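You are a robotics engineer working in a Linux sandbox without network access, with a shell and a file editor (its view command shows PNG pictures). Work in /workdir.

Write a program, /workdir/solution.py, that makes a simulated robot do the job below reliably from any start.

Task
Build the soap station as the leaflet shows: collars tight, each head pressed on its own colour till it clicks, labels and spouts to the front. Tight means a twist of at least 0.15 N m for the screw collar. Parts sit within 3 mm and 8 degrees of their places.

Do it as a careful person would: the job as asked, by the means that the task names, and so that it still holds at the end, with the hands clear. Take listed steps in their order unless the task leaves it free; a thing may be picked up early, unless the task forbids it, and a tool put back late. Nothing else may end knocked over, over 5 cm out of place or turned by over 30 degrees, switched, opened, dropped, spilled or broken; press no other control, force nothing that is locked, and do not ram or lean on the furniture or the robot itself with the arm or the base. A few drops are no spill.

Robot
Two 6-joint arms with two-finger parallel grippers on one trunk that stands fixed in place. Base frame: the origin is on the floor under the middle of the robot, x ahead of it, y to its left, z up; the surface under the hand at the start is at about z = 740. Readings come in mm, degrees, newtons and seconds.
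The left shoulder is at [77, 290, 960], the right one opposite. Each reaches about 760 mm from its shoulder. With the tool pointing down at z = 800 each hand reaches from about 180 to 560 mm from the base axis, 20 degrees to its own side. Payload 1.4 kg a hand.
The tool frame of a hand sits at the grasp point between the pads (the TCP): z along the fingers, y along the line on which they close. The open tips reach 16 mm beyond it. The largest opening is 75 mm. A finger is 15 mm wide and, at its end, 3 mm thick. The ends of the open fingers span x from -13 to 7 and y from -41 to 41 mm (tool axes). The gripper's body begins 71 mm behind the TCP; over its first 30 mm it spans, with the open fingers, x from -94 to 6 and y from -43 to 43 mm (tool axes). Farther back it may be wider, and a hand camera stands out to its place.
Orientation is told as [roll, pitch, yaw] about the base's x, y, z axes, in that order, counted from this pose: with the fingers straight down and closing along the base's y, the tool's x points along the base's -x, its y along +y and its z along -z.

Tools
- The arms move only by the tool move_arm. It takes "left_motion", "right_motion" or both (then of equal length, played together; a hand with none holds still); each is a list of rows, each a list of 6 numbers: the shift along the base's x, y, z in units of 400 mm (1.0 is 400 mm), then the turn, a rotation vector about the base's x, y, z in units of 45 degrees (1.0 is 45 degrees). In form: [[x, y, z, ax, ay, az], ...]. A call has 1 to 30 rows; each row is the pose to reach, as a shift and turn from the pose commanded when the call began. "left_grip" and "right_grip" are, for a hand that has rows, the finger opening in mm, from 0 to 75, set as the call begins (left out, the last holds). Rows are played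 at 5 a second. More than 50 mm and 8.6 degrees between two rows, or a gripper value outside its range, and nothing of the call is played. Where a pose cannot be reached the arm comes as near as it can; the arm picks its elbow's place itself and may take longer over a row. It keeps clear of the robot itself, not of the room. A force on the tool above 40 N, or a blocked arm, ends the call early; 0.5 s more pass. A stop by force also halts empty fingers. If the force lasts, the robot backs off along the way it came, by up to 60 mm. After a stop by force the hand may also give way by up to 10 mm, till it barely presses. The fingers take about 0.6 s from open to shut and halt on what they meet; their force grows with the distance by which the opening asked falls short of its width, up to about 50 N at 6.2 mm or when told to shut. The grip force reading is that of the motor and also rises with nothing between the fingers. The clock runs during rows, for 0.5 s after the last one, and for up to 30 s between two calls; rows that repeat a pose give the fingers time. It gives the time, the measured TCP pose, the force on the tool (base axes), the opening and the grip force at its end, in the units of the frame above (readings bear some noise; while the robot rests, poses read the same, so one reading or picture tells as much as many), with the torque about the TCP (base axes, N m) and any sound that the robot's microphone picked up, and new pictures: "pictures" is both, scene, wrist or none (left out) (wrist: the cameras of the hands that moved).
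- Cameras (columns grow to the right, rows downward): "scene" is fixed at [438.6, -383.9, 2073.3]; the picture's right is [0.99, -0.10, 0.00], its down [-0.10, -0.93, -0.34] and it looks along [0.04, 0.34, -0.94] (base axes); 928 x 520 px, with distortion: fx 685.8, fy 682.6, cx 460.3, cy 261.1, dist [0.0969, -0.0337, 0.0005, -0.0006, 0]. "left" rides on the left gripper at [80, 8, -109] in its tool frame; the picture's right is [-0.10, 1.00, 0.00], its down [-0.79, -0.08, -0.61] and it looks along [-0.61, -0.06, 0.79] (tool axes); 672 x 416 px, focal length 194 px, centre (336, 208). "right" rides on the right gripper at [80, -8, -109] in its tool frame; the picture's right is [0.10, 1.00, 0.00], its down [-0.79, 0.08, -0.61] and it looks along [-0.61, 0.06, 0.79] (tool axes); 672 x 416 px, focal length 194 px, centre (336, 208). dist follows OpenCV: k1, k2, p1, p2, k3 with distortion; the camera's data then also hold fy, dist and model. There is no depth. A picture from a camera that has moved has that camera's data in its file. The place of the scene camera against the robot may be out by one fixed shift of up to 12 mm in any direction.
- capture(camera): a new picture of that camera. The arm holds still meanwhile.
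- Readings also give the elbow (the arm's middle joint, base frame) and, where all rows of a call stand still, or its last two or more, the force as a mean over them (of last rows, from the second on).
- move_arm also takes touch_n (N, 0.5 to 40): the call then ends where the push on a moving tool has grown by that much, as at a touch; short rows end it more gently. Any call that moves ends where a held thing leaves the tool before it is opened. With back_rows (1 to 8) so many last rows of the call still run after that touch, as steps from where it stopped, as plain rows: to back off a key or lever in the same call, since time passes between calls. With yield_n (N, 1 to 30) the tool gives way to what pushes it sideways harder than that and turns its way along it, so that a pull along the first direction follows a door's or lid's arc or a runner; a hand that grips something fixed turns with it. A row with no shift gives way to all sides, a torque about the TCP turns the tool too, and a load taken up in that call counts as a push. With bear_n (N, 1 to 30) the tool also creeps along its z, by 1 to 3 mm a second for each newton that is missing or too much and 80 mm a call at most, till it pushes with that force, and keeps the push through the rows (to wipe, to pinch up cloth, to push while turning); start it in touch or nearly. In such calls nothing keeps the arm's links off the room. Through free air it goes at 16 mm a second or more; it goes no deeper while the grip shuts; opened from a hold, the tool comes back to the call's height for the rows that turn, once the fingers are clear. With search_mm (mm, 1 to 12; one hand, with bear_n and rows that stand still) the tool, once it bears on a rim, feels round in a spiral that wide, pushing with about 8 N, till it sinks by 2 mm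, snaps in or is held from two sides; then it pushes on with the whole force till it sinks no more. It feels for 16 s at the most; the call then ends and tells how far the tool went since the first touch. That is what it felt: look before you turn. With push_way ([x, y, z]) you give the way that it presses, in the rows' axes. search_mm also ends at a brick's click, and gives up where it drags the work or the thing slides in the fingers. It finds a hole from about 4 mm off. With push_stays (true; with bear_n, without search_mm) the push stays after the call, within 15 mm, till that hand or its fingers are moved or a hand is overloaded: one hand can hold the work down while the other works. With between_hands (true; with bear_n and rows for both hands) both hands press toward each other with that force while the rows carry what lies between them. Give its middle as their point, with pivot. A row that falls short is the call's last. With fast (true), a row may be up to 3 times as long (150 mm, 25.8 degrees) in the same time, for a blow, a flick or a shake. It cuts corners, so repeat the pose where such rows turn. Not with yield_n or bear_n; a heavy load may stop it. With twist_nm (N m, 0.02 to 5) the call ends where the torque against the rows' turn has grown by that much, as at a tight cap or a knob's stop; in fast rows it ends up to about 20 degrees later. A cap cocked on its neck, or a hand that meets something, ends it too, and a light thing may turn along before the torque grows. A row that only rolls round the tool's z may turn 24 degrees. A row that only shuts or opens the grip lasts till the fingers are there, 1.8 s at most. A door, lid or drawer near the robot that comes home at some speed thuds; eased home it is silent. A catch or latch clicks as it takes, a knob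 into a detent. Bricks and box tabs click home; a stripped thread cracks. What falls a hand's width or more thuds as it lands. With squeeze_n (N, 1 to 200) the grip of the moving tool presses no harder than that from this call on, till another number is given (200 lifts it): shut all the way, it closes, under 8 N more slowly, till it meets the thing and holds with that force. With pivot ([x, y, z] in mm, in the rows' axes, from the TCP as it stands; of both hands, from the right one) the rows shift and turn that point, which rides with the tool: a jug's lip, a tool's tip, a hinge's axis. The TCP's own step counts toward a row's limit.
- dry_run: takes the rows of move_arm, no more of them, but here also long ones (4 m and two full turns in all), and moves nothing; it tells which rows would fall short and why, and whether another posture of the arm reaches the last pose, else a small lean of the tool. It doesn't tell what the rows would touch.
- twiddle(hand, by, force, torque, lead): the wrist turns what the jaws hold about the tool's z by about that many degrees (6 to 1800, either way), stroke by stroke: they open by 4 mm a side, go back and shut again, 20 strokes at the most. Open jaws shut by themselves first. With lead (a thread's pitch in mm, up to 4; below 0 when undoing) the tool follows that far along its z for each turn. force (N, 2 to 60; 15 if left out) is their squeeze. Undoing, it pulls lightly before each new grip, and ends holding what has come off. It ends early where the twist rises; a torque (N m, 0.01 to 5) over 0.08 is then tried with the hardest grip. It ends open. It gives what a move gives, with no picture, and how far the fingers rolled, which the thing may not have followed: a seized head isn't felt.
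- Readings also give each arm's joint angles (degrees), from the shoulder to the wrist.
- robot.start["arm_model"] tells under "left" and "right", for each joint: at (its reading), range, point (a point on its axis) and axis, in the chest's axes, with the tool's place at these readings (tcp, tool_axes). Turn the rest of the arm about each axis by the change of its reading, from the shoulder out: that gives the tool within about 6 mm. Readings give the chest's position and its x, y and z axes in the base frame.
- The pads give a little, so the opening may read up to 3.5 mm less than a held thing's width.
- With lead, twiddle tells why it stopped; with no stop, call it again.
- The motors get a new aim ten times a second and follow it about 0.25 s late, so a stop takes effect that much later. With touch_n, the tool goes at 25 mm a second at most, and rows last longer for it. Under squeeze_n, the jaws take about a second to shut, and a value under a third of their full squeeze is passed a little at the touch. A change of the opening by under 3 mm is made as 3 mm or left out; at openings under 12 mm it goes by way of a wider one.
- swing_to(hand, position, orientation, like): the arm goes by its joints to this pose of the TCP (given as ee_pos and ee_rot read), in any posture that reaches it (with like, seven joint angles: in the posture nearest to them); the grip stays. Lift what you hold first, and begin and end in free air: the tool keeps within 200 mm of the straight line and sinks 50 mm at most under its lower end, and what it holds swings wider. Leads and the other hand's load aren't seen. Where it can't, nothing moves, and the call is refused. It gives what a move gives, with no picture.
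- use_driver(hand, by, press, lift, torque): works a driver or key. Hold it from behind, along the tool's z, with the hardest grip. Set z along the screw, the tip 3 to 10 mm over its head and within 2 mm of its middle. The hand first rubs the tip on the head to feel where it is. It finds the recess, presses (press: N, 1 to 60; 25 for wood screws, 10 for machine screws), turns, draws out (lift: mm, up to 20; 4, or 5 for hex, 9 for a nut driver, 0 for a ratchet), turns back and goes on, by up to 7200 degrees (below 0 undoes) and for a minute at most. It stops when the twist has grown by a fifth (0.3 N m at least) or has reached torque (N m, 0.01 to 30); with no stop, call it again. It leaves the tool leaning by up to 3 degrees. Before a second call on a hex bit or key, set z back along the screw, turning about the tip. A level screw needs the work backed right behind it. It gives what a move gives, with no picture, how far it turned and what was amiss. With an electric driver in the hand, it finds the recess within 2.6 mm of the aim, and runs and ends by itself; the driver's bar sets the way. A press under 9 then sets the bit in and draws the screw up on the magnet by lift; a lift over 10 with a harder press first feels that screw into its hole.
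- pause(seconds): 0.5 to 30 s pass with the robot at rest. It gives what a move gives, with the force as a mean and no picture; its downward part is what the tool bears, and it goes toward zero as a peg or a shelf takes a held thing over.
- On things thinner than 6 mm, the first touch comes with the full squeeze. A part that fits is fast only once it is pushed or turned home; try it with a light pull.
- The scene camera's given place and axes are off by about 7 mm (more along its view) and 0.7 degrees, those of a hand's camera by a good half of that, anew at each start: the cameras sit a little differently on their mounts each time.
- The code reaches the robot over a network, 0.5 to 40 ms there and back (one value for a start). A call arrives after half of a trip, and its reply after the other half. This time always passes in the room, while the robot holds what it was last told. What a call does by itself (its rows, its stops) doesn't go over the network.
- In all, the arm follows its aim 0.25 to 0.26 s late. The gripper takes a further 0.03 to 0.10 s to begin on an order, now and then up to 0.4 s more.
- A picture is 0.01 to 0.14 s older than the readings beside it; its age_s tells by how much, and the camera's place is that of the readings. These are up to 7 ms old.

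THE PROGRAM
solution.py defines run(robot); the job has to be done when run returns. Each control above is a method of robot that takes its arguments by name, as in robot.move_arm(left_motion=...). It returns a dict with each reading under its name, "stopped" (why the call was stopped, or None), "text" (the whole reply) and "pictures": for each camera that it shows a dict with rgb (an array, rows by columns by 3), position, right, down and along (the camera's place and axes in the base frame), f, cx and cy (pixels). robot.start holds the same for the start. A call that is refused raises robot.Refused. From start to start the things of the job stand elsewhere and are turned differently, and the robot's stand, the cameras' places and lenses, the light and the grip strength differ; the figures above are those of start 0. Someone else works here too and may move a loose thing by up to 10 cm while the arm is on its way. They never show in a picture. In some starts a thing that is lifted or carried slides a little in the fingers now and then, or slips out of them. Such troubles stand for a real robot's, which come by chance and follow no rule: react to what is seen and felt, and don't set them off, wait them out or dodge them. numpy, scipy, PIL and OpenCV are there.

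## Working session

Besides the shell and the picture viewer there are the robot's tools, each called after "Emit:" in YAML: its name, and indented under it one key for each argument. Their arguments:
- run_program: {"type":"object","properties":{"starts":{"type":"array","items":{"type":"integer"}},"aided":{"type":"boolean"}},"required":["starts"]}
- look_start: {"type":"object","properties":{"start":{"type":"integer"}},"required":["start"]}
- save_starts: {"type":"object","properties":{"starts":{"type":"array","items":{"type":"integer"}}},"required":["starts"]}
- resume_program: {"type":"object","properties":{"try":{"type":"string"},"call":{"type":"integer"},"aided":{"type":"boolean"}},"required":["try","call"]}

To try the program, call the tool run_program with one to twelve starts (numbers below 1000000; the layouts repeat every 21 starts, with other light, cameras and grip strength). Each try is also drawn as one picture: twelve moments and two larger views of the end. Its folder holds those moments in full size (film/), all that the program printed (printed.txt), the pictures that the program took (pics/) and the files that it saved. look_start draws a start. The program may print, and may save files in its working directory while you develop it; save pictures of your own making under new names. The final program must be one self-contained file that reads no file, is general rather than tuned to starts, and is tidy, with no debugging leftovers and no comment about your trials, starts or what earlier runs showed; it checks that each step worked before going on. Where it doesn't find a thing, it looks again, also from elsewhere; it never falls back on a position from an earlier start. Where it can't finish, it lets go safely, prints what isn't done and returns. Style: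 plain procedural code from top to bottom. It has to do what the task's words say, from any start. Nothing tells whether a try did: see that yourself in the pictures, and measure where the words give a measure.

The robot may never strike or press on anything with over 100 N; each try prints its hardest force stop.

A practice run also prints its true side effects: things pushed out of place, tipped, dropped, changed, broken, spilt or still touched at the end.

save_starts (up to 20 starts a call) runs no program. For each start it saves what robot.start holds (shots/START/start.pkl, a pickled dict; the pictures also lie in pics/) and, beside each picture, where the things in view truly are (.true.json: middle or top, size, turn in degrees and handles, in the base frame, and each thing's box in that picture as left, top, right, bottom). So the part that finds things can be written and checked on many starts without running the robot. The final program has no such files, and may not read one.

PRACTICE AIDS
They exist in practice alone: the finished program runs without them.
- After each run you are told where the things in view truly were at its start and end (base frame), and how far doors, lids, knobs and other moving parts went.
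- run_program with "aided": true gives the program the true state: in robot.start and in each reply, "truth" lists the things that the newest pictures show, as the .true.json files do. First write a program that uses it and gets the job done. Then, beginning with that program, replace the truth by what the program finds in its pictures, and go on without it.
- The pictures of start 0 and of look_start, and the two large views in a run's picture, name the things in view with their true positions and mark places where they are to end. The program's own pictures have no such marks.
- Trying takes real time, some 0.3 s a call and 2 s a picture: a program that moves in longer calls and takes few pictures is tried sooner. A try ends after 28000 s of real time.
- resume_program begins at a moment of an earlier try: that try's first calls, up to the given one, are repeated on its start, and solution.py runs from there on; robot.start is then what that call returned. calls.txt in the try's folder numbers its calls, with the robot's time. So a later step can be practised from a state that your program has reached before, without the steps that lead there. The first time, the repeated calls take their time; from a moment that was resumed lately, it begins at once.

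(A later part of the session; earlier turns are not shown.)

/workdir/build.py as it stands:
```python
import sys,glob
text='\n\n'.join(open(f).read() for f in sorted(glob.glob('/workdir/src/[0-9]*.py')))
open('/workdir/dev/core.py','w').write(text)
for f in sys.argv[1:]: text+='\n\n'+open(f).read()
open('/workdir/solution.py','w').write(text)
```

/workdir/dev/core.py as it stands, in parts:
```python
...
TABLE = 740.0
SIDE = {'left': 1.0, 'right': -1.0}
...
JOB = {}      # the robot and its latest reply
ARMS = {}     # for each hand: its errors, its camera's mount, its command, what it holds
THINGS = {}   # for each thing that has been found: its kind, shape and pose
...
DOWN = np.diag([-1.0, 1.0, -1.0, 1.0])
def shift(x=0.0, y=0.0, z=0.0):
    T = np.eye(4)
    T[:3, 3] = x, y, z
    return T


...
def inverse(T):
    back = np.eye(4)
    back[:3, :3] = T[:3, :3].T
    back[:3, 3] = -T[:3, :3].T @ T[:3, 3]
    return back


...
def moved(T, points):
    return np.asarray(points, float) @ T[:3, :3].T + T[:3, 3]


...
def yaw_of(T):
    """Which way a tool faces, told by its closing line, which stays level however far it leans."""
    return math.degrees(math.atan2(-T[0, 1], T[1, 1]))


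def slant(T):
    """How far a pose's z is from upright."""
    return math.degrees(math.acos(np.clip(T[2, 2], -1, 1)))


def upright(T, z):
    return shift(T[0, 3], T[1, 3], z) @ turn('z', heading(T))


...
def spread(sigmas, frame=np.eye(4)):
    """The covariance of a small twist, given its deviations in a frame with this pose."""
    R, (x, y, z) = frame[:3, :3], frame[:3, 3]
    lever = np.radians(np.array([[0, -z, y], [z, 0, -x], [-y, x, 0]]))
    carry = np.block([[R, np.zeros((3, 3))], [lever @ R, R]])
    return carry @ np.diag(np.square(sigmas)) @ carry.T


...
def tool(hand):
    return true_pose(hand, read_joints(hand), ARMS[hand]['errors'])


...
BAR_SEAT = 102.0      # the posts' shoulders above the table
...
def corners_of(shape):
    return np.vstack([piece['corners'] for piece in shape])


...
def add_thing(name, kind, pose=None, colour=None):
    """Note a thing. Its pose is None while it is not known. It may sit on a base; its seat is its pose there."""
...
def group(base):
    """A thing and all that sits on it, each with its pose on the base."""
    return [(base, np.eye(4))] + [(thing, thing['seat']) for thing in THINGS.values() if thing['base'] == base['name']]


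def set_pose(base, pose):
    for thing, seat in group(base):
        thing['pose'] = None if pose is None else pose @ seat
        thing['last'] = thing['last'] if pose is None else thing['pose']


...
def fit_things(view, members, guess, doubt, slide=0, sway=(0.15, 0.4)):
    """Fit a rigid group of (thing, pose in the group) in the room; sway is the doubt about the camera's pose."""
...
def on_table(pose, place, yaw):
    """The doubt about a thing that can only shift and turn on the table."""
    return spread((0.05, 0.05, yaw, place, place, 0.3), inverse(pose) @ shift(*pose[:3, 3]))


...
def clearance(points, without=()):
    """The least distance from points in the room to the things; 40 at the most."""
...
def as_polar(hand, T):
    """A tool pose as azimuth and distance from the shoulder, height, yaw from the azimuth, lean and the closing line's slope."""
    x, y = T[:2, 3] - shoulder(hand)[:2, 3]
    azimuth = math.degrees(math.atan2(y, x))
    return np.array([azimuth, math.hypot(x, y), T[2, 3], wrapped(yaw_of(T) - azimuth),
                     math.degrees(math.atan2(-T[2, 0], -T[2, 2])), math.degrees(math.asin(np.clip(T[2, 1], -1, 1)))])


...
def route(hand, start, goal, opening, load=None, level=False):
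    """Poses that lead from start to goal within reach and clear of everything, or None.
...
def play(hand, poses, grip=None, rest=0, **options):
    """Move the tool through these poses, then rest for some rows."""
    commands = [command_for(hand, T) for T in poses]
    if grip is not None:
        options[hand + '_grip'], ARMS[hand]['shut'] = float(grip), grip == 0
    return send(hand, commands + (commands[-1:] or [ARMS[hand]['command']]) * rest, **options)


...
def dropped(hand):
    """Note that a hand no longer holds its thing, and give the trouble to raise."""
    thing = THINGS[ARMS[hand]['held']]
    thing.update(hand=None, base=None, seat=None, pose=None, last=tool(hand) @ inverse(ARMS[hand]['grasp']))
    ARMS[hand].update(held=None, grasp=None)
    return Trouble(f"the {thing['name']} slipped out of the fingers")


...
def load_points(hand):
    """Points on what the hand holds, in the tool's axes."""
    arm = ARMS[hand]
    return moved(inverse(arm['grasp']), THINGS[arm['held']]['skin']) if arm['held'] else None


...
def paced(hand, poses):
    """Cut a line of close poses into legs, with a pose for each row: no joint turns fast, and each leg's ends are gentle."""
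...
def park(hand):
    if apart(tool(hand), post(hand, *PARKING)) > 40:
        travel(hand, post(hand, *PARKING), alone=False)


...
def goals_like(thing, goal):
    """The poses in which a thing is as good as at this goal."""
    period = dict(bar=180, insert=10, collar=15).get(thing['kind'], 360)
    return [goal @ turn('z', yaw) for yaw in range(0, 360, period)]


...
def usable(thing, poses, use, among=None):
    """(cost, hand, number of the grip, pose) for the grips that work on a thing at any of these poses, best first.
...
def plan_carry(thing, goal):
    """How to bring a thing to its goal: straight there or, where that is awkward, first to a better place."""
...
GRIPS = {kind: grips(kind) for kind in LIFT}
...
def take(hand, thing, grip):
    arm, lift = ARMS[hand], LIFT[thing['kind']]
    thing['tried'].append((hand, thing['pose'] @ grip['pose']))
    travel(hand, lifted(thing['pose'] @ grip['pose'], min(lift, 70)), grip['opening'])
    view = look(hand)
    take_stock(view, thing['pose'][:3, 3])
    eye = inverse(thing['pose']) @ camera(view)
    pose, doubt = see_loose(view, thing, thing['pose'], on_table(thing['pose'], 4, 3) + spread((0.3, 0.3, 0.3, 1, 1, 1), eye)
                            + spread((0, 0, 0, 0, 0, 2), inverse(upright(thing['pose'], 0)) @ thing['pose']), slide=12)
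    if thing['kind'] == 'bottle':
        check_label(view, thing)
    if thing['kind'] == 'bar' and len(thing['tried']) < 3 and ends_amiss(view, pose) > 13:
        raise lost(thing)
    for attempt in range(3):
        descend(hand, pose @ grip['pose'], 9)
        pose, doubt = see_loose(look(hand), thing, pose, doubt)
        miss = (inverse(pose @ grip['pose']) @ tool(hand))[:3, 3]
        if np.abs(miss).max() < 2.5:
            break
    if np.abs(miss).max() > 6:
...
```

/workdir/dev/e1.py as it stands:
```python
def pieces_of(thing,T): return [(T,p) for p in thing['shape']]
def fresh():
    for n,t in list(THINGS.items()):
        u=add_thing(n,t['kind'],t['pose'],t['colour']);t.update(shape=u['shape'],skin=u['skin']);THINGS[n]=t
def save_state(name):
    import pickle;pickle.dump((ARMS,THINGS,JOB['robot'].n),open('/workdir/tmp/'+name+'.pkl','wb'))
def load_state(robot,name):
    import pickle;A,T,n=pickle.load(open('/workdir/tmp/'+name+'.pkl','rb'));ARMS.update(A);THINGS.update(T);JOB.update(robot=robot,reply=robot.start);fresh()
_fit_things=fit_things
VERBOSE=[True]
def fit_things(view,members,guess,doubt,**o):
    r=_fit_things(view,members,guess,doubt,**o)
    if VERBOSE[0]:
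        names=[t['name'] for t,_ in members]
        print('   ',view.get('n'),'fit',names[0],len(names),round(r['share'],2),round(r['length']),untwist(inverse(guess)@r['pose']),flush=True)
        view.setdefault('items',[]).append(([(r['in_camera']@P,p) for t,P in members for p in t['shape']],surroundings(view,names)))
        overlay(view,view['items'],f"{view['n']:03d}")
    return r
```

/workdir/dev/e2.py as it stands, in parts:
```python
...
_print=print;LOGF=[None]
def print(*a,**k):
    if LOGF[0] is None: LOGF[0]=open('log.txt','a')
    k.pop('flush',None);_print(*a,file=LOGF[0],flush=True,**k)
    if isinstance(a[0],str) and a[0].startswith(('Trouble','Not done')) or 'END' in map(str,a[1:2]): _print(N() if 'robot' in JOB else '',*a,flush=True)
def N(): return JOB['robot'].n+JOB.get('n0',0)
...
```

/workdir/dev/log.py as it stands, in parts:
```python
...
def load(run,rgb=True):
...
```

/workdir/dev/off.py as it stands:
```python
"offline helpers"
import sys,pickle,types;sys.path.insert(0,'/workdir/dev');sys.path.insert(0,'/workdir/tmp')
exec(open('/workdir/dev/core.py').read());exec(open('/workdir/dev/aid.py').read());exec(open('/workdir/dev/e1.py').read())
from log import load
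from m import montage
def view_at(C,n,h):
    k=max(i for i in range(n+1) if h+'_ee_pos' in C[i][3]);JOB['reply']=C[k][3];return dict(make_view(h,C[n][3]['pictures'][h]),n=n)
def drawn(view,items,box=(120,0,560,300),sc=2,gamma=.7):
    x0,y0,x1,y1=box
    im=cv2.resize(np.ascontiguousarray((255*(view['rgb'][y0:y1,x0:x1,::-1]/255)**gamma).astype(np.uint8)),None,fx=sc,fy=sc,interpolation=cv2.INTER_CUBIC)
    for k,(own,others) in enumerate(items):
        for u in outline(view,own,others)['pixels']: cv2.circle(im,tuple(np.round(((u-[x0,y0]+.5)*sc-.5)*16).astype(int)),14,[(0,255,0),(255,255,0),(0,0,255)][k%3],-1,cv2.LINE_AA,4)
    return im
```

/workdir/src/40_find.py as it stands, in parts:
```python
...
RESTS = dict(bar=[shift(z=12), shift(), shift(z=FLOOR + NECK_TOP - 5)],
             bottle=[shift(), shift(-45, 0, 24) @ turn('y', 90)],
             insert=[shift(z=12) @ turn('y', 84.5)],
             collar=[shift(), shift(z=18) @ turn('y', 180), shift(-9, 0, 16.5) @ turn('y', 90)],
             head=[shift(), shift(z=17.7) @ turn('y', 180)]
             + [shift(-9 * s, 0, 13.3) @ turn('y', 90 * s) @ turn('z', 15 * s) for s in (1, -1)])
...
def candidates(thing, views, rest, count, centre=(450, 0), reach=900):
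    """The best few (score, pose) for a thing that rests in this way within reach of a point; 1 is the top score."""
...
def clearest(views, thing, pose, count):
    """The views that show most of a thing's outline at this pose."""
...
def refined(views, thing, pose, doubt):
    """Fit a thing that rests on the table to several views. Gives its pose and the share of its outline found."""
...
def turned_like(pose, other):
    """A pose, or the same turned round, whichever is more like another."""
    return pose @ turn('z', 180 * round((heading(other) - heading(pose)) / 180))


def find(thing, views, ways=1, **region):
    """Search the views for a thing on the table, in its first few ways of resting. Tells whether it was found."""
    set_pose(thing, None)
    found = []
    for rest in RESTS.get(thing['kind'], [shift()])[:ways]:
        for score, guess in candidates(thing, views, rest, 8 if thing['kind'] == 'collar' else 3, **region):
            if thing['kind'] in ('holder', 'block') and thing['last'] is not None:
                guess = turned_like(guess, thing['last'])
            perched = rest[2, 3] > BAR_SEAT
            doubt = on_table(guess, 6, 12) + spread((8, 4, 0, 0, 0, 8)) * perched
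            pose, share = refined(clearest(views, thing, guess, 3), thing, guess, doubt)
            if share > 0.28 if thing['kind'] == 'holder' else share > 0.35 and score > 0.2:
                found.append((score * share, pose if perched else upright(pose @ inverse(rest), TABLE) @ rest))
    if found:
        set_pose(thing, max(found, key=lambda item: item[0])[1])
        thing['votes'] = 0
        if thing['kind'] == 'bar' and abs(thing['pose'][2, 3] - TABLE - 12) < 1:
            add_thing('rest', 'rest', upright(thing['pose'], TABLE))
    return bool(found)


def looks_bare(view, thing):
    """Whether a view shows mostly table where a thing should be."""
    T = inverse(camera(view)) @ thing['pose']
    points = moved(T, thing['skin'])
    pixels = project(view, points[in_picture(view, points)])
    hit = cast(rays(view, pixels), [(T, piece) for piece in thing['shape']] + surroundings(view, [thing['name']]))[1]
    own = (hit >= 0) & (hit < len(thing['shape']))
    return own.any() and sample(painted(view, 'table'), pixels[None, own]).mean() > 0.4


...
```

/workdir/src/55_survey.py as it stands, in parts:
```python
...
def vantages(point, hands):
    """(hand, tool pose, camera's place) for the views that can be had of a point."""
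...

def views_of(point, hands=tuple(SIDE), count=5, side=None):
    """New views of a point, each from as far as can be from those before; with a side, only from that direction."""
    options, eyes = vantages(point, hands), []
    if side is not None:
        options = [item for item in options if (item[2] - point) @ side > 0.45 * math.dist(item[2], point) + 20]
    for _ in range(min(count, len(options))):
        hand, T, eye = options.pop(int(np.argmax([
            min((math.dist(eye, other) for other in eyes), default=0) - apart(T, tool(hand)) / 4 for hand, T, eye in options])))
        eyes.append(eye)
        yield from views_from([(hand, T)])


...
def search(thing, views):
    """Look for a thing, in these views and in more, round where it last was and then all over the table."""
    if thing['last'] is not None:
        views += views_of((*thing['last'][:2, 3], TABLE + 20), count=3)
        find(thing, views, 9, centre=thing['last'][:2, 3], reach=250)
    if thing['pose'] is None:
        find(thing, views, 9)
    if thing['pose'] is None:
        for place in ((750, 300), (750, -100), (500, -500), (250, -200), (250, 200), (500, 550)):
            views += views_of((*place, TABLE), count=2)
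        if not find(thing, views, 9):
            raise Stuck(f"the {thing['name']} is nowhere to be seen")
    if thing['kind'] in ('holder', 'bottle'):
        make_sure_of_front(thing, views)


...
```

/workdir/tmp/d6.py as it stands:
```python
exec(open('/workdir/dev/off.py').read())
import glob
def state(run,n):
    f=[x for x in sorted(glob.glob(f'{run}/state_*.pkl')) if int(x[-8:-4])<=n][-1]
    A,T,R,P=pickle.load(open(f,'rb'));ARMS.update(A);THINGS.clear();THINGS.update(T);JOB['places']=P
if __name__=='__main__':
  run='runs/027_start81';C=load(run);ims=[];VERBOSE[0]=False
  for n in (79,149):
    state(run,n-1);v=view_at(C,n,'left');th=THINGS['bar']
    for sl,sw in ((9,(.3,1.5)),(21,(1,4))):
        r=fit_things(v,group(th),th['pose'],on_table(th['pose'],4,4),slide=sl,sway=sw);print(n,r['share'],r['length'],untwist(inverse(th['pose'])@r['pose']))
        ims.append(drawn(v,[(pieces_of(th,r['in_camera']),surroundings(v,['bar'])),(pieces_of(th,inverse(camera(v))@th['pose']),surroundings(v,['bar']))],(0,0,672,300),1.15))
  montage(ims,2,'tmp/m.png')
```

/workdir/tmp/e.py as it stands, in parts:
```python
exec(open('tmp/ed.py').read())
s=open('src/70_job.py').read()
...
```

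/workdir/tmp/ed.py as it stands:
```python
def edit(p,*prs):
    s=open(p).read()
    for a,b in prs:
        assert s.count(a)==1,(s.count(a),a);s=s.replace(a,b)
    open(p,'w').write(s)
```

Emit:
resume_program:
  try: "runs/048_start234"
  call: 280
  aided: true

```text
start 234: the program ran to its end; ended at 1472 s after 664 calls; force stops 0; side effects: none; picture: runs/053_start234/film.png
truly, at the start (base frame, mm): soap station holder middle [439.0, -32.0, 799.0], turned 72.0 degrees; locking bar middle [570.0, -50.0, 757.0], turned -90.0 degrees; soap bottle middle [595.0, 186.0, 799.0], turned -100.0 degrees; pump insert middle [640.0, -260.0, 808.0], turned -102.0 degrees; lotion bottle middle [651.0, 54.0, 799.0], turned 68.0 degrees; pump insert middle [628.0, -319.0, 808.0], turned -102.0 degrees; gel bottle middle [239.0, 215.0, 799.0], turned -109.0 degrees; pump insert middle [616.0, -377.0, 808.0], turned -102.0 degrees; screw collar middle [372.0, -231.0, 749.0], turned 165.0 degrees; pump head middle [467.0, 152.0, 749.0], turned -103.0 degrees; screw collar middle [467.0, -300.0, 749.0], turned -83.0 degrees; pump head middle [512.0, 222.0, 749.0], turned -105.0 degrees; screw collar middle [361.0, -325.0, 749.0], turned -77.0 degrees; pump head middle [382.0, 312.0, 749.0], turned 141.0 degrees
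truly, at the end (base frame, mm): soap station holder middle [439.0, -32.0, 799.0], turned 72.0 degrees; locking bar middle [570.0, -50.0, 757.0], turned -90.0 degrees; soap bottle middle [595.0, 186.0, 799.0], turned -100.0 degrees; pump insert middle [640.0, -260.0, 808.0], turned -102.0 degrees; lotion bottle middle [651.0, 54.0, 799.0], turned 68.0 degrees; pump insert middle [628.0, -319.0, 808.0], turned -102.0 degrees; gel bottle middle [239.0, 215.0, 799.0], turned -109.0 degrees; pump insert middle [616.0, -377.0, 808.0], turned -102.0 degrees; screw collar middle [299.0, -98.0, 749.0], turned -134.0 degrees; pump head middle [512.0, -340.0, 749.0], turned 85.0 degrees; screw collar middle [413.0, -262.0, 749.0], turned -137.0 degrees; pump head middle [371.0, 298.0, 749.0], turned 91.0 degrees; screw collar middle [387.0, -287.0, 749.0], turned -63.0 degrees; pump head middle [350.0, 193.0, 749.0], turned -151.0 degrees; pump holder middle [628.0, -319.0, 790.0], turned -102.0 degrees
377 orange head now at [356. 292. 753.] 90
408 orange head now at [360. 300. 740.] 0
439 orange head upright and retaken
472 teal head now at [356. 172. 753.] 90
503 teal head now at [276. -48. 753.] 90
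536 teal head now at [360. 180. 740.] 0
566 teal head upright and retaken
570 purple head the collar 2 is no longer where it was
668 purple head now at [ 500. -331.  753.] 90
708 purple head now at [ 500. -340.  740.] 0
738 purple head upright and retaken
772 collar 3 now at [472. 216. 756.] 90
804 collar 3 now at [280.   9. 756.] 90
840 collar 3 now at [ 300. -100.  740.] 0
846 collar 3 the holder is no longer where it was
943 collar 3 upright and retaken
```

```bash
cd /workdir; python build.py; cat > tmp/q.py <<'EOF'
exec(open('/workdir/tmp/d6.py').read().split('if __name__')[0]);VERBOSE[0]=False;fit_things=_fit_things
import re
rng=np.random.default_rng(0);rows=[]
for run in sys.argv[1:]:
  C=load(run);log=open(run+'/log.txt').read();n0=280 if 'start234' in run and '05' in run[5:8] else 0
  if not n0 and 'search holder' in log: continue
  for n in map(int,re.findall(r'^(\d+) take_stock',log,re.M)):
    try: state(run,n)
    except IndexError: continue
    fresh();c=C[n-n0];v=view_at(C,n-n0,c[2]['camera']);H=THINGS['holder']
    if H['pose'] is None or math.dist(H['pose'][:2,3],tool(v['hand'])[:2,3])>H['size']+130: continue
    out=[]
    for k in range(4):
        a=rng.uniform(0,6.28);d=rng.uniform(30,100)*(k>0);P=shift(d*math.cos(a),d*math.sin(a))@H['pose']
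        r=fit_things(v,group(H),P,on_table(P,4,4),slide=9,sway=(.3,1.5));rows.append((k>0,r['share'],r['length']))
R=np.array(rows);R=R[R[:,2]>40]
for m in (0,1): print('moved' if m else 'there',(R[:,0]==m).sum(),np.percentile(R[R[:,0]==m,1],(0,2,5,10,25,50,75,90,95,98,100)).round(2).tolist())
EOF
(timeout 500 python tmp/q.py runs/037_start* runs/053_start234 > tmp/q1.out 2>&1 & timeout 500 python tmp/q.py runs/045_start241 runs/045_start210 runs/031_start* runs/032_start* > tmp/q2.out 2>&1; wait); tail -3 tmp/q1.out tmp/q2.out
```

```text
tail: option used in invalid context -- 3
```

```bash
cd /workdir && tail -n 3 tmp/q1.out; tail -n 3 tmp/q2.out
```

```text
there 43 [0.12, 0.19, 0.21, 0.28, 0.38, 0.5, 0.58, 0.63, 0.64, 0.65, 0.71]
moved 123 [0.0, 0.0, 0.01, 0.02, 0.04, 0.06, 0.12, 0.18, 0.22, 0.24, 0.34]
there 65 [0.12, 0.23, 0.25, 0.35, 0.42, 0.48, 0.54, 0.62, 0.67, 0.72, 0.76]
moved 192 [0.0, 0.01, 0.01, 0.02, 0.03, 0.07, 0.12, 0.17, 0.22, 0.31, 0.6]
```

```bash
cd /workdir && python - <<'EOF'
exec(open('tmp/ed.py').read())
edit('src/40_find.py',
("""        for score, guess in candidates(thing, views, rest, 8 if thing['kind'] == 'collar' else 3, **region):
            if thing['kind'] in ('holder', 'block') and thing['last'] is not None:
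                guess = turned_like(guess, thing['last'])
""","""        guesses = candidates(thing, views, rest, 8 if thing['kind'] == 'collar' else 3, **region)
        if thing['kind'] in ('holder', 'block') and thing['last'] is not None:   # it may be shifted, but is not turned round
            guesses = [(score, turned_like(guess, thing['last'])) for score, guess in guesses + [(0.1, thing['last'])]]
        for score, guess in guesses:
"""),
("""        thing['votes'] = 0
        if thing['kind'] == 'bar'""","""        if thing['kind'] == 'bottle':
            thing['votes'] = 0
        if thing['kind'] == 'bar'"""))
EOF
python build.py; cat > tmp/q.py <<'EOF'
exec(open('/workdir/tmp/d6.py').read().split('if __name__')[0]);VERBOSE[0]=False;fit_things=_fit_things
for run in sys.argv[1:]:
  C=load(run);n1=int(sorted(glob.glob(run+'/state_*'))[0][-8:-4]);state(run,n1);fresh()
  views=[view_at(C,n,kw['camera']) for n,name,kw,r in C if n<=n1 and name=='capture'][:18];out=''
  for t in [t for t in THINGS.values() if t['kind'] in('collar','head','bottle')]:
    P=t['pose'];set_pose(t,None);best=[]
    for rest in RESTS[t['kind']]:
        o=[0]
        for score,g in candidates(t,views,rest,8 if t['kind']=='collar' else 3,centre=P[:2,3],reach=250):
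            p,s=refined(clearest(views,t,g,3),t,g,on_table(g,6,12))
            if s>.35 and score>.2: o.append(score*s)
        best.append(max(o))
    set_pose(t,P);out+=f" {t['kind'][:2]}{'!' if np.argmax(best) else ''}:"+'/'.join(f'{100*b:.0f}' for b in best)
  print(run[5:],out,flush=True)
EOF
(timeout 550 python tmp/q.py runs/037_start* > tmp/q1.out 2>&1 & timeout 550 python tmp/q.py runs/045_start* runs/046_start250 runs/031_start10* > tmp/q2.out 2>&1; wait); cat tmp/q1.out tmp/q2.out
```

```text
037_start147  bo:24/0 bo:30/0 bo:23/0 he:59/28/27/26 he:38/18/0/13 he:41/27/0/0 co:42/15/15 co:36/13/10 co:32/12/16
037_start153  bo:34/0 bo:28/0 bo:21/0 he:58/33/29/36 he:49/32/19/21 he:43/0/20/0 co:53/15/25 co:49/22/31 co:43/0/18
037_start154  bo:32/0 bo:23/0 bo:21/0 he:60/29/24/30 he:52/33/20/27 he:55/25/0/26 co:48/14/23 co:43/12/16 co:37/0/0
037_start161  bo:27/0 bo:29/0 bo:27/0 he:56/33/29/34 he:54/0/24/0 he:54/33/0/0 co:56/19/26 co:46/12/0 co:46/21/28
037_start164  bo:32/0 bo:30/0 bo:29/0 he:57/30/36/25 he:50/22/0/30 he:49/32/21/0 co:55/21/22 co:51/14/25 co:44/14/22
037_start166  bo:22/0 bo:33/0 bo:29/0 he:57/25/0/26 he:43/23/19/16 he:47/35/0/0 co:43/16/20 co:43/17/17 co:43/14/19
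045_start210  bo:26/0 bo:30/0 bo:26/0 he:65/30/27/0 he:38/17/0/11 he:45/25/0/0 co:50/21/15 co:50/18/21 co:44/17/17
045_start231  bo:23/0 bo:29/0 bo:24/0 he:58/34/26/0 he:36/17/0/0 he:43/29/0/0 co:36/13/15 co:34/12/12 co:32/12/10
045_start234  bo:20/0 bo:30/0 bo:21/0 he:47/33/0/0 he:46/24/0/0 he:48/26/0/0 co:50/15/23 co:40/0/21 co:36/0/0
045_start241  bo:19/0 bo:28/0 bo:31/0 he:56/28/27/22 he:51/25/21/26 he:50/30/30/21 co:40/10/16 co:31/0/18 co:30/19/25
046_start250  bo:21/0 bo:29/0 bo:29/0 he:54/0/0/25 he:30/0/17/0 he:47/28/0/0 co:31/10/0 co:28/11/15 co:25/9/12
031_start107  bo:24/0 bo:18/0 bo:26/0 he:55/34/23/26 he:54/23/21/34 he:46/25/0/26 co:43/14/0 co:40/0/0 co:43/0/21
031_start108  bo:25/0 bo:33/0 bo:23/0 he:60/29/24/39 he:54/26/0/24 he:53/35/0/0 co:50/13/21 co:51/14/21 co:46/15/20
```

```bash
cd /workdir; cat > dev/x3.py <<'EOF'
# dev only: let go of one part of some kinds in mid-carry, to practise recovery
_travel=travel;DROPS={}
def travel(hand,goal,grip=None,alone=True):
    arm=ARMS[hand]
    if not DROPS:
        rng=np.random.default_rng(int(abs(JOB['robot'].start['left_ee_pos'][0])*10));DROPS.update(rng=rng,bottle=rng.integers(3),insert=rng.integers(3),bar=0)
    kind=arm['held'] and THINGS[arm['held']]['kind']
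    if alone and kind in DROPS:
        DROPS[kind]-=1
        if DROPS[kind]==-1:
            park('left' if hand=='right' else 'right')
            poses=route(hand,tool(hand),goal,JOB['reply'][hand+'_opening'],load_points(hand),kind!='insert')
            if poses:
                k=max(1,int(len(poses)*DROPS['rng'].uniform(.15,.7)));legs=paced(hand,[tool(hand)]+poses[:k])
                for leg in legs: play(hand,leg)
                _print(N(),'DROP',arm['held'],'at',(tool(hand)@inverse(arm['grasp']))[:3,3].round(),flush=True)
                op=JOB['reply'][hand+'_opening']+5;trouble=dropped(hand);play(hand,[],grip=op,rest=5,may_stop=True);play(hand,[],grip=0,rest=3,may_stop=True)
                raise trouble
    return _travel(hand,goal,grip,alone)
_assemble=assemble
def assemble():
    global SEATS
    class Few(dict):
        def __iter__(s): return iter(('bottle','bar','insert'))
    SEATS=Few(SEATS);_assemble()
EOF
rm tmp/resume.json; python build.py dev/aid.py dev/e1.py dev/e2.py dev/x3.py
```

```text
(no output)
```

Emit:
run_program:
  starts: [4,9,16]
  aided: true

```text
start 4: the program ran to its end; ended at 910 s after 563 calls; force stops 0; side effects: none; picture: runs/054_start4/film.png
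truly, at the start (base frame, mm): soap station holder middle [395.0, 94.0, 799.0], turned -92.0 degrees; locking bar middle [547.0, 98.0, 757.0], turned -81.0 degrees; soap bottle middle [538.0, 466.0, 799.0], turned 133.0 degrees; pump insert middle [524.0, -126.0, 808.0], turned -57.0 degrees; lotion bottle middle [527.0, 282.0, 799.0], turned -61.0 degrees; pump insert middle [557.0, -177.0, 808.0], turned -57.0 degrees; gel bottle middle [474.0, 374.0, 799.0], turned -7.0 degrees; pump insert middle [589.0, -227.0, 808.0], turned -57.0 degrees; screw collar middle [295.0, -79.0, 749.0], turned 115.0 degrees; pump head middle [390.0, 293.0, 749.0], turned -96.0 degrees; screw collar middle [441.0, -153.0, 749.0], turned -5.0 degrees; pump head middle [293.0, 258.0, 749.0], turned -52.0 degrees; screw collar middle [264.0, -256.0, 749.0], turned 72.0 degrees; pump head middle [395.0, 569.0, 749.0], turned -65.0 degrees; bar rest middle [547.0, 98.0, 746.0], turned -81.0 degrees; pump holder middle [557.0, -177.0, 790.0], turned -57.0 degrees
truly, at the end (base frame, mm): soap station holder middle [395.0, 94.0, 799.0], turned -92.0 degrees; locking bar middle [395.0, 94.0, 848.0], turned -92.0 degrees; soap bottle middle [399.0, 170.0, 811.0], turned -93.0 degrees; pump insert middle [524.0, -126.0, 808.0], turned -57.0 degrees; lotion bottle middle [395.0, 94.0, 811.0], turned -92.0 degrees; pump insert middle [557.0, -177.0, 808.0], turned -57.0 degrees; gel bottle middle [392.0, 19.0, 811.0], turned -93.0 degrees; pump insert middle [550.0, 19.0, 754.0], turned 131.0 degrees; screw collar middle [295.0, -79.0, 749.0], turned 115.0 degrees; pump head middle [390.0, 293.0, 749.0], turned -96.0 degrees; screw collar middle [441.0, -153.0, 749.0], turned -5.0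 degrees; pump head middle [293.0, 258.0, 749.0], turned -52.0 degrees; screw collar middle [264.0, -256.0, 749.0], turned 72.0 degrees; pump head middle [395.0, 569.0, 749.0], turned -65.0 degrees; pump holder middle [557.0, -177.0, 790.0], turned -57.0 degrees
77 DROP purple bottle at [347. 465. 810.]
79 Trouble: the purple bottle slipped out of the fingers
282 DROP bar at [537. 105. 807.]
284 Trouble: the bar slipped out of the fingers
451 DROP insert 1 at [546. -31. 975.]
453 Trouble: the insert 1 slipped out of the fingers
562 Not done: the insert 1 is nowhere to be seen, and the steps after it are left
563 563 END 910 s; fitted 4

start 9: the program ran to its end; ended at 353 s after 196 calls; force stops 0; side effects: none; picture: runs/054_start9/film.png
truly, at the start (base frame, mm): soap station holder middle [365.0, -143.0, 799.0], turned -75.0 degrees; locking bar middle [555.0, -154.0, 757.0], turned -100.0 degrees; soap bottle middle [539.0, 51.0, 799.0], turned 21.0 degrees; pump insert middle [630.0, -354.0, 808.0], turned -125.0 degrees; lotion bottle middle [533.0, 322.0, 799.0], turned 71.0 degrees; pump insert middle [596.0, -403.0, 808.0], turned -125.0 degrees; gel bottle middle [540.0, 159.0, 799.0], turned -30.0 degrees; pump insert middle [561.0, -452.0, 808.0], turned -125.0 degrees; screw collar middle [306.0, -364.0, 749.0], turned -164.0 degrees; pump head middle [448.0, 61.0, 749.0], turned -117.0 degrees; screw collar middle [447.0, -345.0, 749.0], turned -65.0 degrees; pump head middle [416.0, 159.0, 749.0], turned -83.0 degrees; screw collar middle [363.0, -385.0, 749.0], turned -82.0 degrees; pump head middle [437.0, 294.0, 749.0], turned 154.0 degrees; bar rest middle [555.0, -154.0, 746.0], turned -100.0 degrees; pump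 holder middle [596.0, -403.0, 790.0], turned -125.0 degrees
truly, at the end (base frame, mm): soap station holder middle [365.0, -143.0, 799.0], turned -75.0 degrees; locking bar middle [555.0, -154.0, 757.0], turned -100.0 degrees; soap bottle middle [539.0, 51.0, 799.0], turned 21.0 degrees; pump insert middle [630.0, -354.0, 808.0], turned -125.0 degrees; lotion bottle middle [533.0, 322.0, 799.0], turned 71.0 degrees; pump insert middle [596.0, -403.0, 808.0], turned -125.0 degrees; gel bottle middle [356.0, 61.0, 768.0], turned -153.0 degrees; pump insert middle [561.0, -452.0, 808.0], turned -125.0 degrees; screw collar middle [306.0, -364.0, 749.0], turned -164.0 degrees; pump head middle [457.0, 65.0, 749.0], turned -91.0 degrees; screw collar middle [447.0, -345.0, 749.0], turned -65.0 degrees; pump head middle [416.0, 159.0, 749.0], turned -83.0 degrees; screw collar middle [363.0, -385.0, 749.0], turned -82.0 degrees; pump head middle [437.0, 294.0, 749.0], turned 154.0 degrees; pump holder middle [596.0, -403.0, 790.0], turned -125.0 degrees
85 DROP teal bottle at [463. -28. 879.]
87 Trouble: the teal bottle slipped out of the fingers
195 Not done: the teal bottle is nowhere to be seen, and the steps after it are left
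196 196 END 353 s; fitted 0

start 16: the program ran to its end; ended at 1040 s after 636 calls; force stops 0; side effects: none; picture: runs/054_start16/film.png
truly, at the start (base frame, mm): soap station holder middle [418.0, -198.0, 799.0], turned -86.0 degrees; locking bar middle [543.0, -184.0, 757.0], turned -77.0 degrees; soap bottle middle [671.0, 87.0, 799.0], turned -94.0 degrees; pump insert middle [581.0, -403.0, 808.0], turned -87.0 degrees; lotion bottle middle [253.0, -160.0, 799.0], turned -116.0 degrees; pump insert middle [584.0, -463.0, 808.0], turned -87.0 degrees; gel bottle middle [542.0, 98.0, 799.0], turned 19.0 degrees; pump insert middle [587.0, -523.0, 808.0], turned -87.0 degrees; screw collar middle [455.0, -415.0, 749.0], turned -109.0 degrees; pump head middle [314.0, -35.0, 749.0], turned 58.0 degrees; screw collar middle [359.0, -388.0, 749.0], turned -140.0 degrees; pump head middle [464.0, 22.0, 749.0], turned -115.0 degrees; screw collar middle [272.0, -547.0, 749.0], turned 133.0 degrees; pump head middle [307.0, 196.0, 749.0], turned -33.0 degrees; pump holder middle [584.0, -463.0, 790.0], turned -87.0 degrees; bar rest middle [543.0, -184.0, 746.0], turned -77.0 degrees
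truly, at the end (base frame, mm): soap station holder middle [418.0, -198.0, 799.0], turned -86.0 degrees; locking bar middle [418.0, -197.0, 848.0], turned -86.0 degrees; soap bottle middle [413.0, -122.0, 811.0], turned -86.0 degrees; pump insert middle [424.0, -273.0, 838.0], turned -84.0 degrees; lotion bottle middle [417.0, -197.0, 811.0], turned -86.0 degrees; pump insert middle [417.0, -196.0, 838.0], turned -84.0 degrees; gel bottle middle [423.0, -273.0, 811.0], turned -87.0 degrees; pump insert middle [518.0, -338.0, 749.0], turned -139.0 degrees; screw collar middle [455.0, -415.0, 749.0], turned -109.0 degrees; pump head middle [314.0, -35.0, 749.0], turned 58.0 degrees; screw collar middle [359.0, -388.0, 749.0], turned -140.0 degrees; pump head middle [464.0, 22.0, 749.0], turned -115.0 degrees; screw collar middle [272.0, -547.0, 749.0], turned 133.0 degrees; pump head middle [307.0, 196.0, 749.0], turned -33.0 degrees; pump holder middle [584.0, -463.0, 790.0], turned -87.0 degrees; bar rest middle [543.0, -184.0, 746.0], turned -77.0 degrees
81 DROP teal bottle at [524.  15. 904.]
83 Trouble: the teal bottle slipped out of the fingers
323 DROP bar at [ 521. -187.  819.]
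325 Trouble: the bar slipped out of the fingers
507 DROP insert 1 at [ 529. -359.  976.]
509 Trouble: the insert 1 slipped out of the fingers
629 Trouble: no insert for the purple pocket can be brought
630 Trouble: no insert for the purple pocket can be brought
630 Trouble: no insert for the purple pocket can be brought
630 Trouble: no insert for the purple pocket can be brought
635 Trouble: no insert for the purple pocket can be brought
635 Trouble: no insert for the purple pocket can be brought
635 Trouble: no insert for the purple pocket can be brought
635 Trouble: no insert for the purple pocket can be brought
635 Not done: the insert for the purple pocket could not be fitted, and the steps after it are left
636 636 END 1040 s; fitted 6
```

```bash
cd /workdir && for s in 4 9 16; do grep -n "search\|look_round" runs/054_start$s/log.txt | tr '\n' ' '; echo; done; ls runs/054_start4/im | awk -F_ '$1>505 && $1<522' | tr '\n' ' '; ls runs/054_start9/im | awk -F_ '$1>140 && $1<156' | tr '\n' ' ';ls runs/054_start16/im | awk -F_ '$1>560 && $1<578' | tr '\n' ' '; python - <<'EOF'
import sys;sys.path.insert(0,'/workdir/dev')
from log import load
for s,name in ((4,'insert'),(9,'gel'),(16,'insert')):
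    C=load(f'runs/054_start{s}',False)
    for c in C[::-1]:
        t=[t for t in c[3].get('truth',[]) if name in t['name'] and t['tilt']>30]
        if t: print(s,c[0],t[0]);break
EOF
```

```text
21:81 look_round  22:135 search purple bottle 201:286 look_round  203:341 search bar 310:455 look_round  311:510 search insert 1 
22:89 look_round  23:143 search teal bottle 
22:85 look_round  24:140 search teal bottle 207:327 look_round  208:382 search bar 336:511 look_round  338:567 search insert 1 
507_right.png 510_right.png 513_right.png 518_left.png 521_left.png 143_right.png 146_right.png 151_left.png 155_left.png 561_right.png 564_right.png 567_right.png 570_right.png 573_right.png 577_right.png 4 563 {'name': 'pump insert', 'centre': [550.0, 19.0, 754.0], 'size': [24.0, 24.0, 127.0], 'yaw': 131.0, 'tilt': 93, 'foot_top_z': [735.0, 773.0]}
9 196 {'name': 'gel bottle', 'centre': [356.0, 61.0, 768.0], 'size': [48.0, 48.0, 118.0], 'yaw': -153.0, 'tilt': 98, 'foot_top_z': [736.0, 800.0]}
16 636 {'name': 'pump insert', 'centre': [518.0, -338.0, 749.0], 'size': [24.0, 24.0, 127.0], 'yaw': -139.0, 'tilt': 84, 'foot_top_z': [729.0, 769.0]}
```

```bash
cd /workdir && python dev/m.py tmp/m.png 3 0.9 runs/054_start4/im/513_right.png runs/054_start4/im/518_left.png runs/054_start4/im/521_left.png runs/054_start9/im/146_right.png runs/054_start9/im/151_left.png runs/054_start9/im/155_left.png runs/054_start16/im/570_right.png runs/054_start16/im/573_right.png runs/054_start16/im/577_right.png
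```

```text
(no output)
```

View /workdir/tmp/m.png

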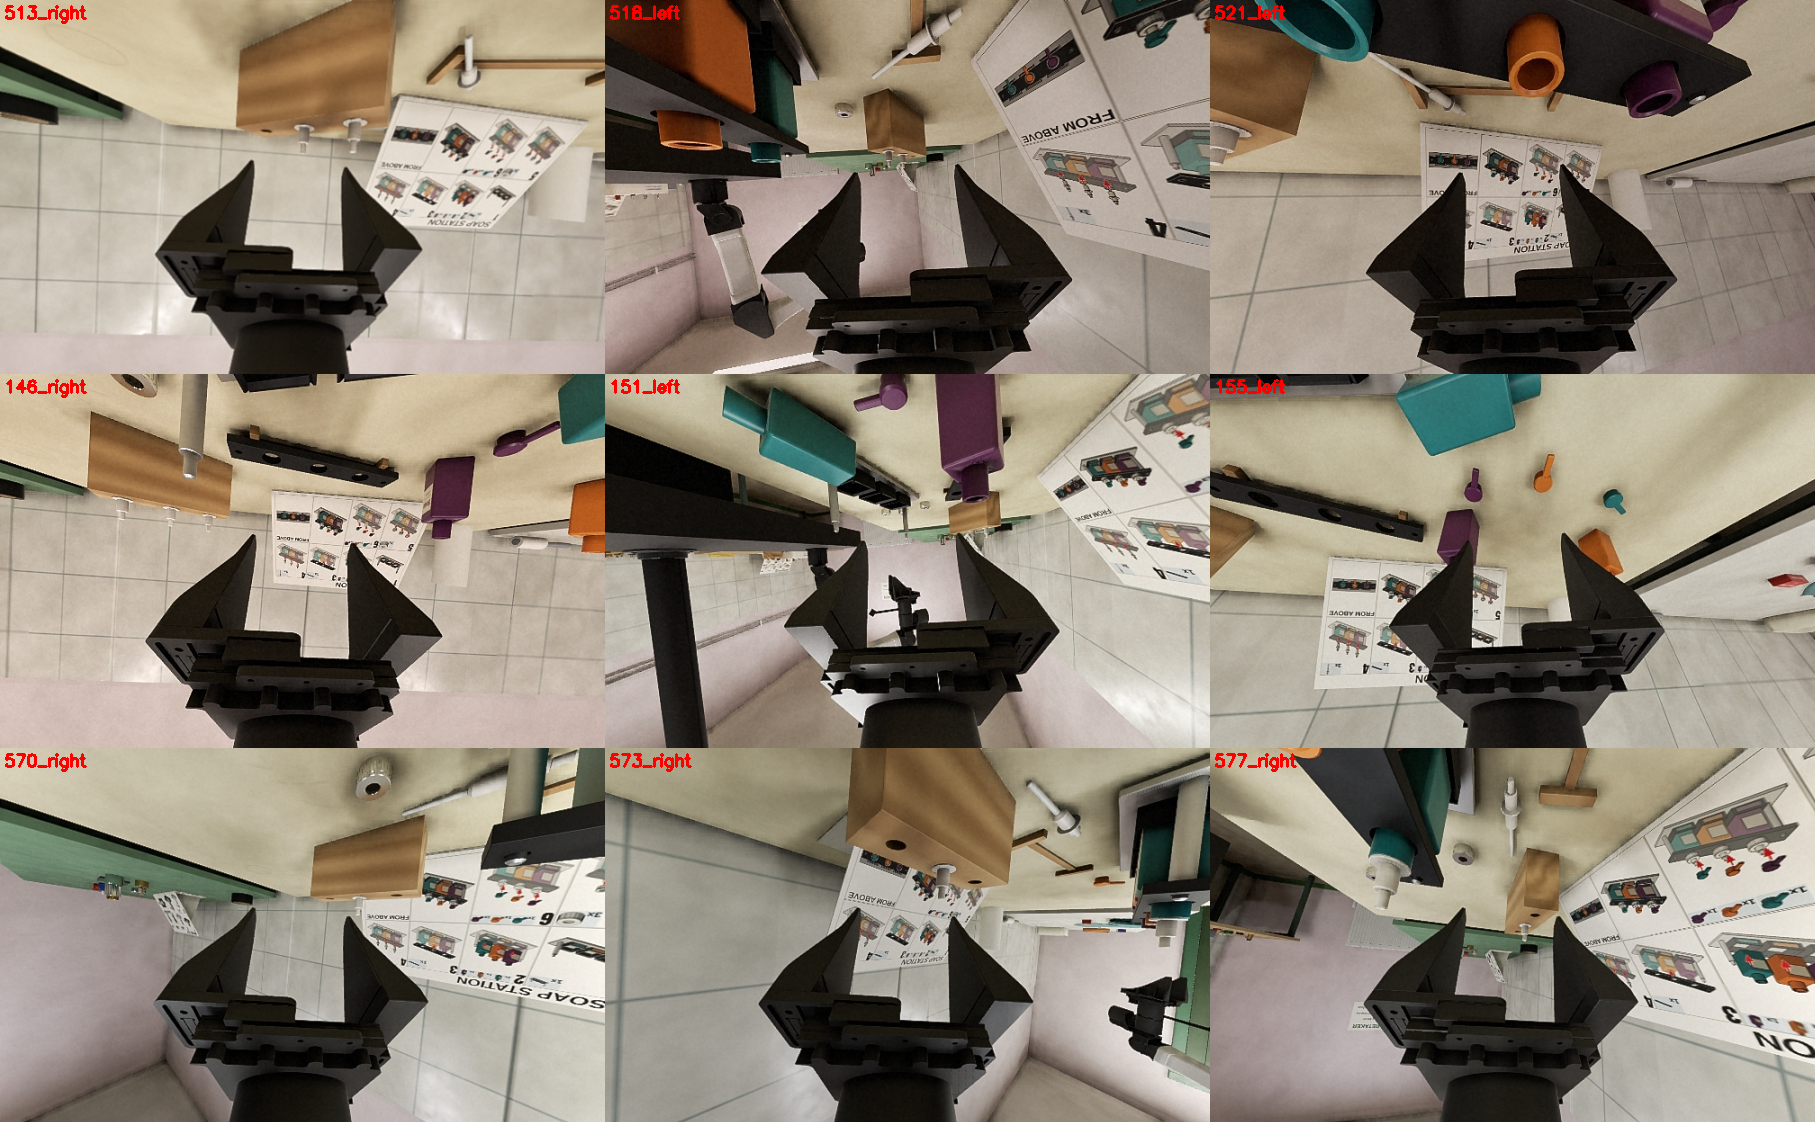

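```bash
cd /workdir && python build.py && cat > tmp/q.py <<'EOF'
exec(open('/workdir/tmp/d6.py').read().split('if __name__')[0]);VERBOSE[0]=False;fit_things=_fit_things
meets_body=lambda h,p:False
for s,st,a,b,name in ((4,453,453,522,'insert 1'),(9,87,87,156,'teal bottle'),(16,509,509,578,'insert 1')):
  run=f'runs/054_start{s}';C=load(run);state(run,st);thing=THINGS[name]
  for A in ARMS.values(): A.update(held=None,grasp=None)
  views=[view_at(C,n,kw['camera']) for n,nm,kw,r in C if a<n<b and nm=='capture'];print(s,len(views),thing['last'][:2,3])
  rest=RESTS[thing['kind']][-1]
  for score,g in candidates(thing,views,rest,4,centre=thing['last'][:2,3],reach=250):
    vs=clearest(views,thing,g,3);c=corners_of(thing['shape']);mid=(c.min(0)+c.max(0))/2
    p,sh=refined(vs,thing,g,on_table(g,6,12));p2,s2=refined(vs,thing,g,on_table(g,6,12)+spread((0,6,0,4,0,0)))
    print('  ',moved(g,mid),round(yaw_of(g)),f'{score:.2f} flat {sh:.2f}',moved(p,mid),f'free {s2:.2f}',moved(p2,mid),round(slant(p2)))
state(run,629);JOB['reply']=C[628][3] if 'left_ee_pos' in C[628][3] else C[627][3]
th=THINGS['insert 1'];print(th['pose'][:3,3],slant(th['pose']));goal=THINGS['holder']['pose']@shift(-75,0,130)
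takes, puts = usable(th, [th['pose']], 'take'), usable(th, goals_like(th, goal), 'fit')
G=GRIPS['insert'];L=lambda n:round(slant(G[n]['held']@DOWN))
print('takes',[(round(c),h,L(n)) for c,h,n,_ in takes]);print('puts',sorted({(h,L(n)) for c,h,n,_ in puts}))
EOF
python tmp/q.py
```

```text
4 21 [546.3 -30.7]
   [595.4  51.8 749. ] -150 0.33 flat 0.24 [589.3  48.5 748.1] free 0.31 [584.3  46.8 753.4] 89
   [664.3 -24.2 749. ] 130 0.33 flat 0.20 [678.3  -9.6 746.3] free 0.19 [679.1  -9.  745.3] 84
   [569.2  18.3 749. ] 70 0.31 flat 0.31 [557.4  27.4 747.6] free 0.31 [562.3  28.6 741.3] 83
   [649.5  20.8 749. ] 100 0.29 flat 0.34 [643.5  25.1 748.4] free 0.35 [647.1  19.9 744.6] 85
9 21 [462.7 -28.4]
   [357.   60.3 764. ] 120 0.63 flat 0.19 [356.7  58.4 769. ] free 0.50 [355.3  58.5 768.3] 98
   [371.   35.7 764. ] -60 0.59 flat 0.22 [374.3  37.1 765.7] free 0.38 [369.6  34.7 772.5] 82
   [372.1  54.2 764. ] 90 0.47 flat 0.18 [355.7  51.4 767.2] free 0.18 [355.6  51.3 767.2] 91
   [371.9  29.8 764. ] -90 0.46 flat 0.05 [365.2  33.9 763.9] free 0.07 [365.6  36.4 770.1] 82
16 21 [ 528.8 -359. ]
   [ 526.8 -357.7  749. ] 110 0.40 flat 0.28 [ 517.7 -349.4  747. ] free 0.28 [ 524.1 -347.9  742.9] 85
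   [ 771.7 -492.   749. ] 180 0.33 flat 0.38 [ 767.5 -491.4  747.3] free 0.38 [ 768.3 -491.1  746. ] 83
   [ 516.  -296.3  749. ] -90 0.31 flat 0.26 [ 507.9 -297.4  748.7] free 0.29 [ 517.2 -296.1  742.6] 83
   [ 724.3 -536.2  749. ] 130 0.29 flat 0.02 [ 713.1 -541.4  749.2] free 0.02 [ 714.8 -540.5  748.1] 84
[ 735.9 -493.   752. ] 84.5
takes []
puts [('left', 40), ('left', 50), ('left', 60), ('left', 70), ('left', 78), ('left', 85), ('right', 0), ('right', 10), ('right', 20), ('right', 30), ('right', 40), ('right', 50), ('right', 60), ('right', 70), ('right', 78), ('right', 85)]
```

```bash
cd /workdir && python - <<'EOF'
exec(open('tmp/ed.py').read())
s=open('src/40_find.py').read()
a=s.index('def find(thing');b=s.index('def looks_bare')
s=s[:a]+'''def matches(thing, views, rest, **region):
    """(merit, pose) for the places where the views show a thing that rests in this way.

    A long thing that has fallen over may lean on something, and its place along itself is unsure.
    """
    kind, fallen, perched = thing['kind'], slant(rest) > 45 and thing['size'] > 60, rest[2, 3] > BAR_SEAT
    guesses = candidates(thing, views, rest, 8 if kind in ('collar', 'insert') else 3, **region)
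    if kind in ('holder', 'block') and thing['last'] is not None:   # it may have been shifted, but not turned round
        guesses = [(score, turned_like(guess, thing['last'])) for score, guess in guesses + [(0.1, thing['last'])]]
    if fallen:
        guesses = [(score, guess @ shift(z=along)) for score, guess in guesses for along in (0, -12, 12, -24, 24)
                   if clearance(moved(guess, thing['skin'])) > -15]
    for score, guess in guesses:
        doubt = on_table(guess, 6, 12) + spread((8, 4, 0, 0, 0, 8)) * perched + spread((0, 6, 3, 5, 0, 0)) * fallen
        pose, share = refined(clearest(views, thing, guess, 3), thing, guess, doubt)
        if share > 0.28 if kind == 'holder' else share > 0.35 and score > 0.2:
            yield score * share, pose if perched or fallen else upright(pose @ inverse(rest), TABLE) @ rest


def find(thing, views, ways=1, **region):
    """Search the views for a thing on the table, in its first few ways of resting. Tells whether it was found."""
    set_pose(thing, None)
    found = [match for rest in RESTS.get(thing['kind'], [shift()])[:ways] for match in matches(thing, views, rest, **region)]
    if found:
        set_pose(thing, max(found, key=lambda match: match[0])[1])
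        if thing['kind'] == 'bottle':
            thing['votes'] = 0
        if thing['kind'] == 'bar' and abs(thing['pose'][2, 3] - TABLE - 12) < 1:
            add_thing('rest', 'rest', upright(thing['pose'], TABLE))
    return bool(found)


'''+s[b:]
open('src/40_find.py','w').write(s)
edit('src/55_survey.py',
('''def views_of(point, hands=tuple(SIDE), count=5, side=None):
    """New views of a point, each from as far as can be from those before; with a side, only from that direction."""
    options, eyes = vantages(point, hands), []
''','''def views_of(point, hands=tuple(SIDE), count=5, side=None, steep=False):
    """New views of a point, each from as far as can be from those before. They may be asked from a side or from above."""
    options, eyes = vantages(point, hands), []
    if steep:
        options = [item for item in options if slant(item[1] @ DOWN) < 30] or options
'''),
("views += views_of((*thing['last'][:2, 3], TABLE + 20), count=3)","views += views_of((*thing['last'][:2, 3], TABLE + 20), count=4, steep=True)"),
("views += views_of((*place, TABLE), count=2)\n        if not find","views += views_of((*place, TABLE), count=2, steep=True)\n        if not find"))
EOF
python build.py && cat > tmp/q.py <<'EOF'
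exec(open('/workdir/tmp/d6.py').read().split('if __name__')[0]);VERBOSE[0]=False;fit_things=_fit_things
meets_body=lambda h,p:False
for s,st,a,b,name,x in ((4,453,453,522,'insert 1',75),(9,87,87,156,'teal bottle',75),(16,509,509,578,'insert 1',-75)):
  run=f'runs/054_start{s}';C=load(run);state(run,st);thing=THINGS[name]
  for A in ARMS.values(): A.update(held=None,grasp=None)
  views=[view_at(C,n,kw['camera']) for n,nm,kw,r in C if a<n<b and nm=='capture'];print(s,len(views),thing['last'][:2,3])
  c=corners_of(thing['shape']);mid=(c.min(0)+c.max(0))/2;t0=time.time()
  M=sorted(matches(thing,views,RESTS[thing['kind']][-1],centre=thing['last'][:2,3],reach=250),key=lambda m:-m[0])
  for m,p in M[:5]: print('   ',round(m,3),moved(p,mid),round(yaw_of(p)),round(slant(p)))
  print(round(time.time()-t0))
  if M:
    set_pose(thing,M[0][1]);thing['votes']=np.array([9.,0,0,0]);thing['tried']=[]
    for k in range(3):
        p=plan_carry(thing,THINGS['holder']['pose']@shift(x,0,SEATS[thing['kind']]))
        if p is None: print('   NONE');break
        print('   ',p['hand'],'relay' in p,round(p['cost']),'w',p['grip']['width'],'take',as_polar(p['hand'],p['start']@p['grip']['pose']),'put',as_polar(p['hand'],p['goal']@p['grip']['held']),'slant',round(slant(p['goal'])))
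        if 'relay' not in p: break
        set_pose(thing,p['goal'])
EOF
python tmp/q.py
```

```text
4 21 [546.3 -30.7]
    0.146 [647.9  39.9 745.9] -93 91
    0.141 [646.6  39.4 747. ] -96 88
    0.141 [650.5  59.5 743.9] -102 83
    0.14 [644.8  29.4 747.9] -98 87
    0.135 [549.7   2.8 742.8] 62 86
3
   NONE
9 21 [462.7 -28.4]
    0.314 [354.7  57.9 767.8] 116 98
    0.313 [355.2  58.4 768.2] 116 98
    0.295 [355.3  58.7 768.3] 117 98
    0.232 [370.2  36.5 770.6] -63 82
    0.226 [370.3  36.5 770.6] -63 82
1
   NONE
16 21 [ 528.8 -359. ]
    0.28 [ 521.  -334.2  748.5] 105 85
    0.181 [ 524.  -338.2  746.5] 112 81
    0.158 [ 524.1 -362.6  748.7] 106 83
    0.125 [ 768.1 -491.1  745.7] -177 84
    0.123 [ 779.2 -491.2  744.7] -176 85
3
   NONE
```

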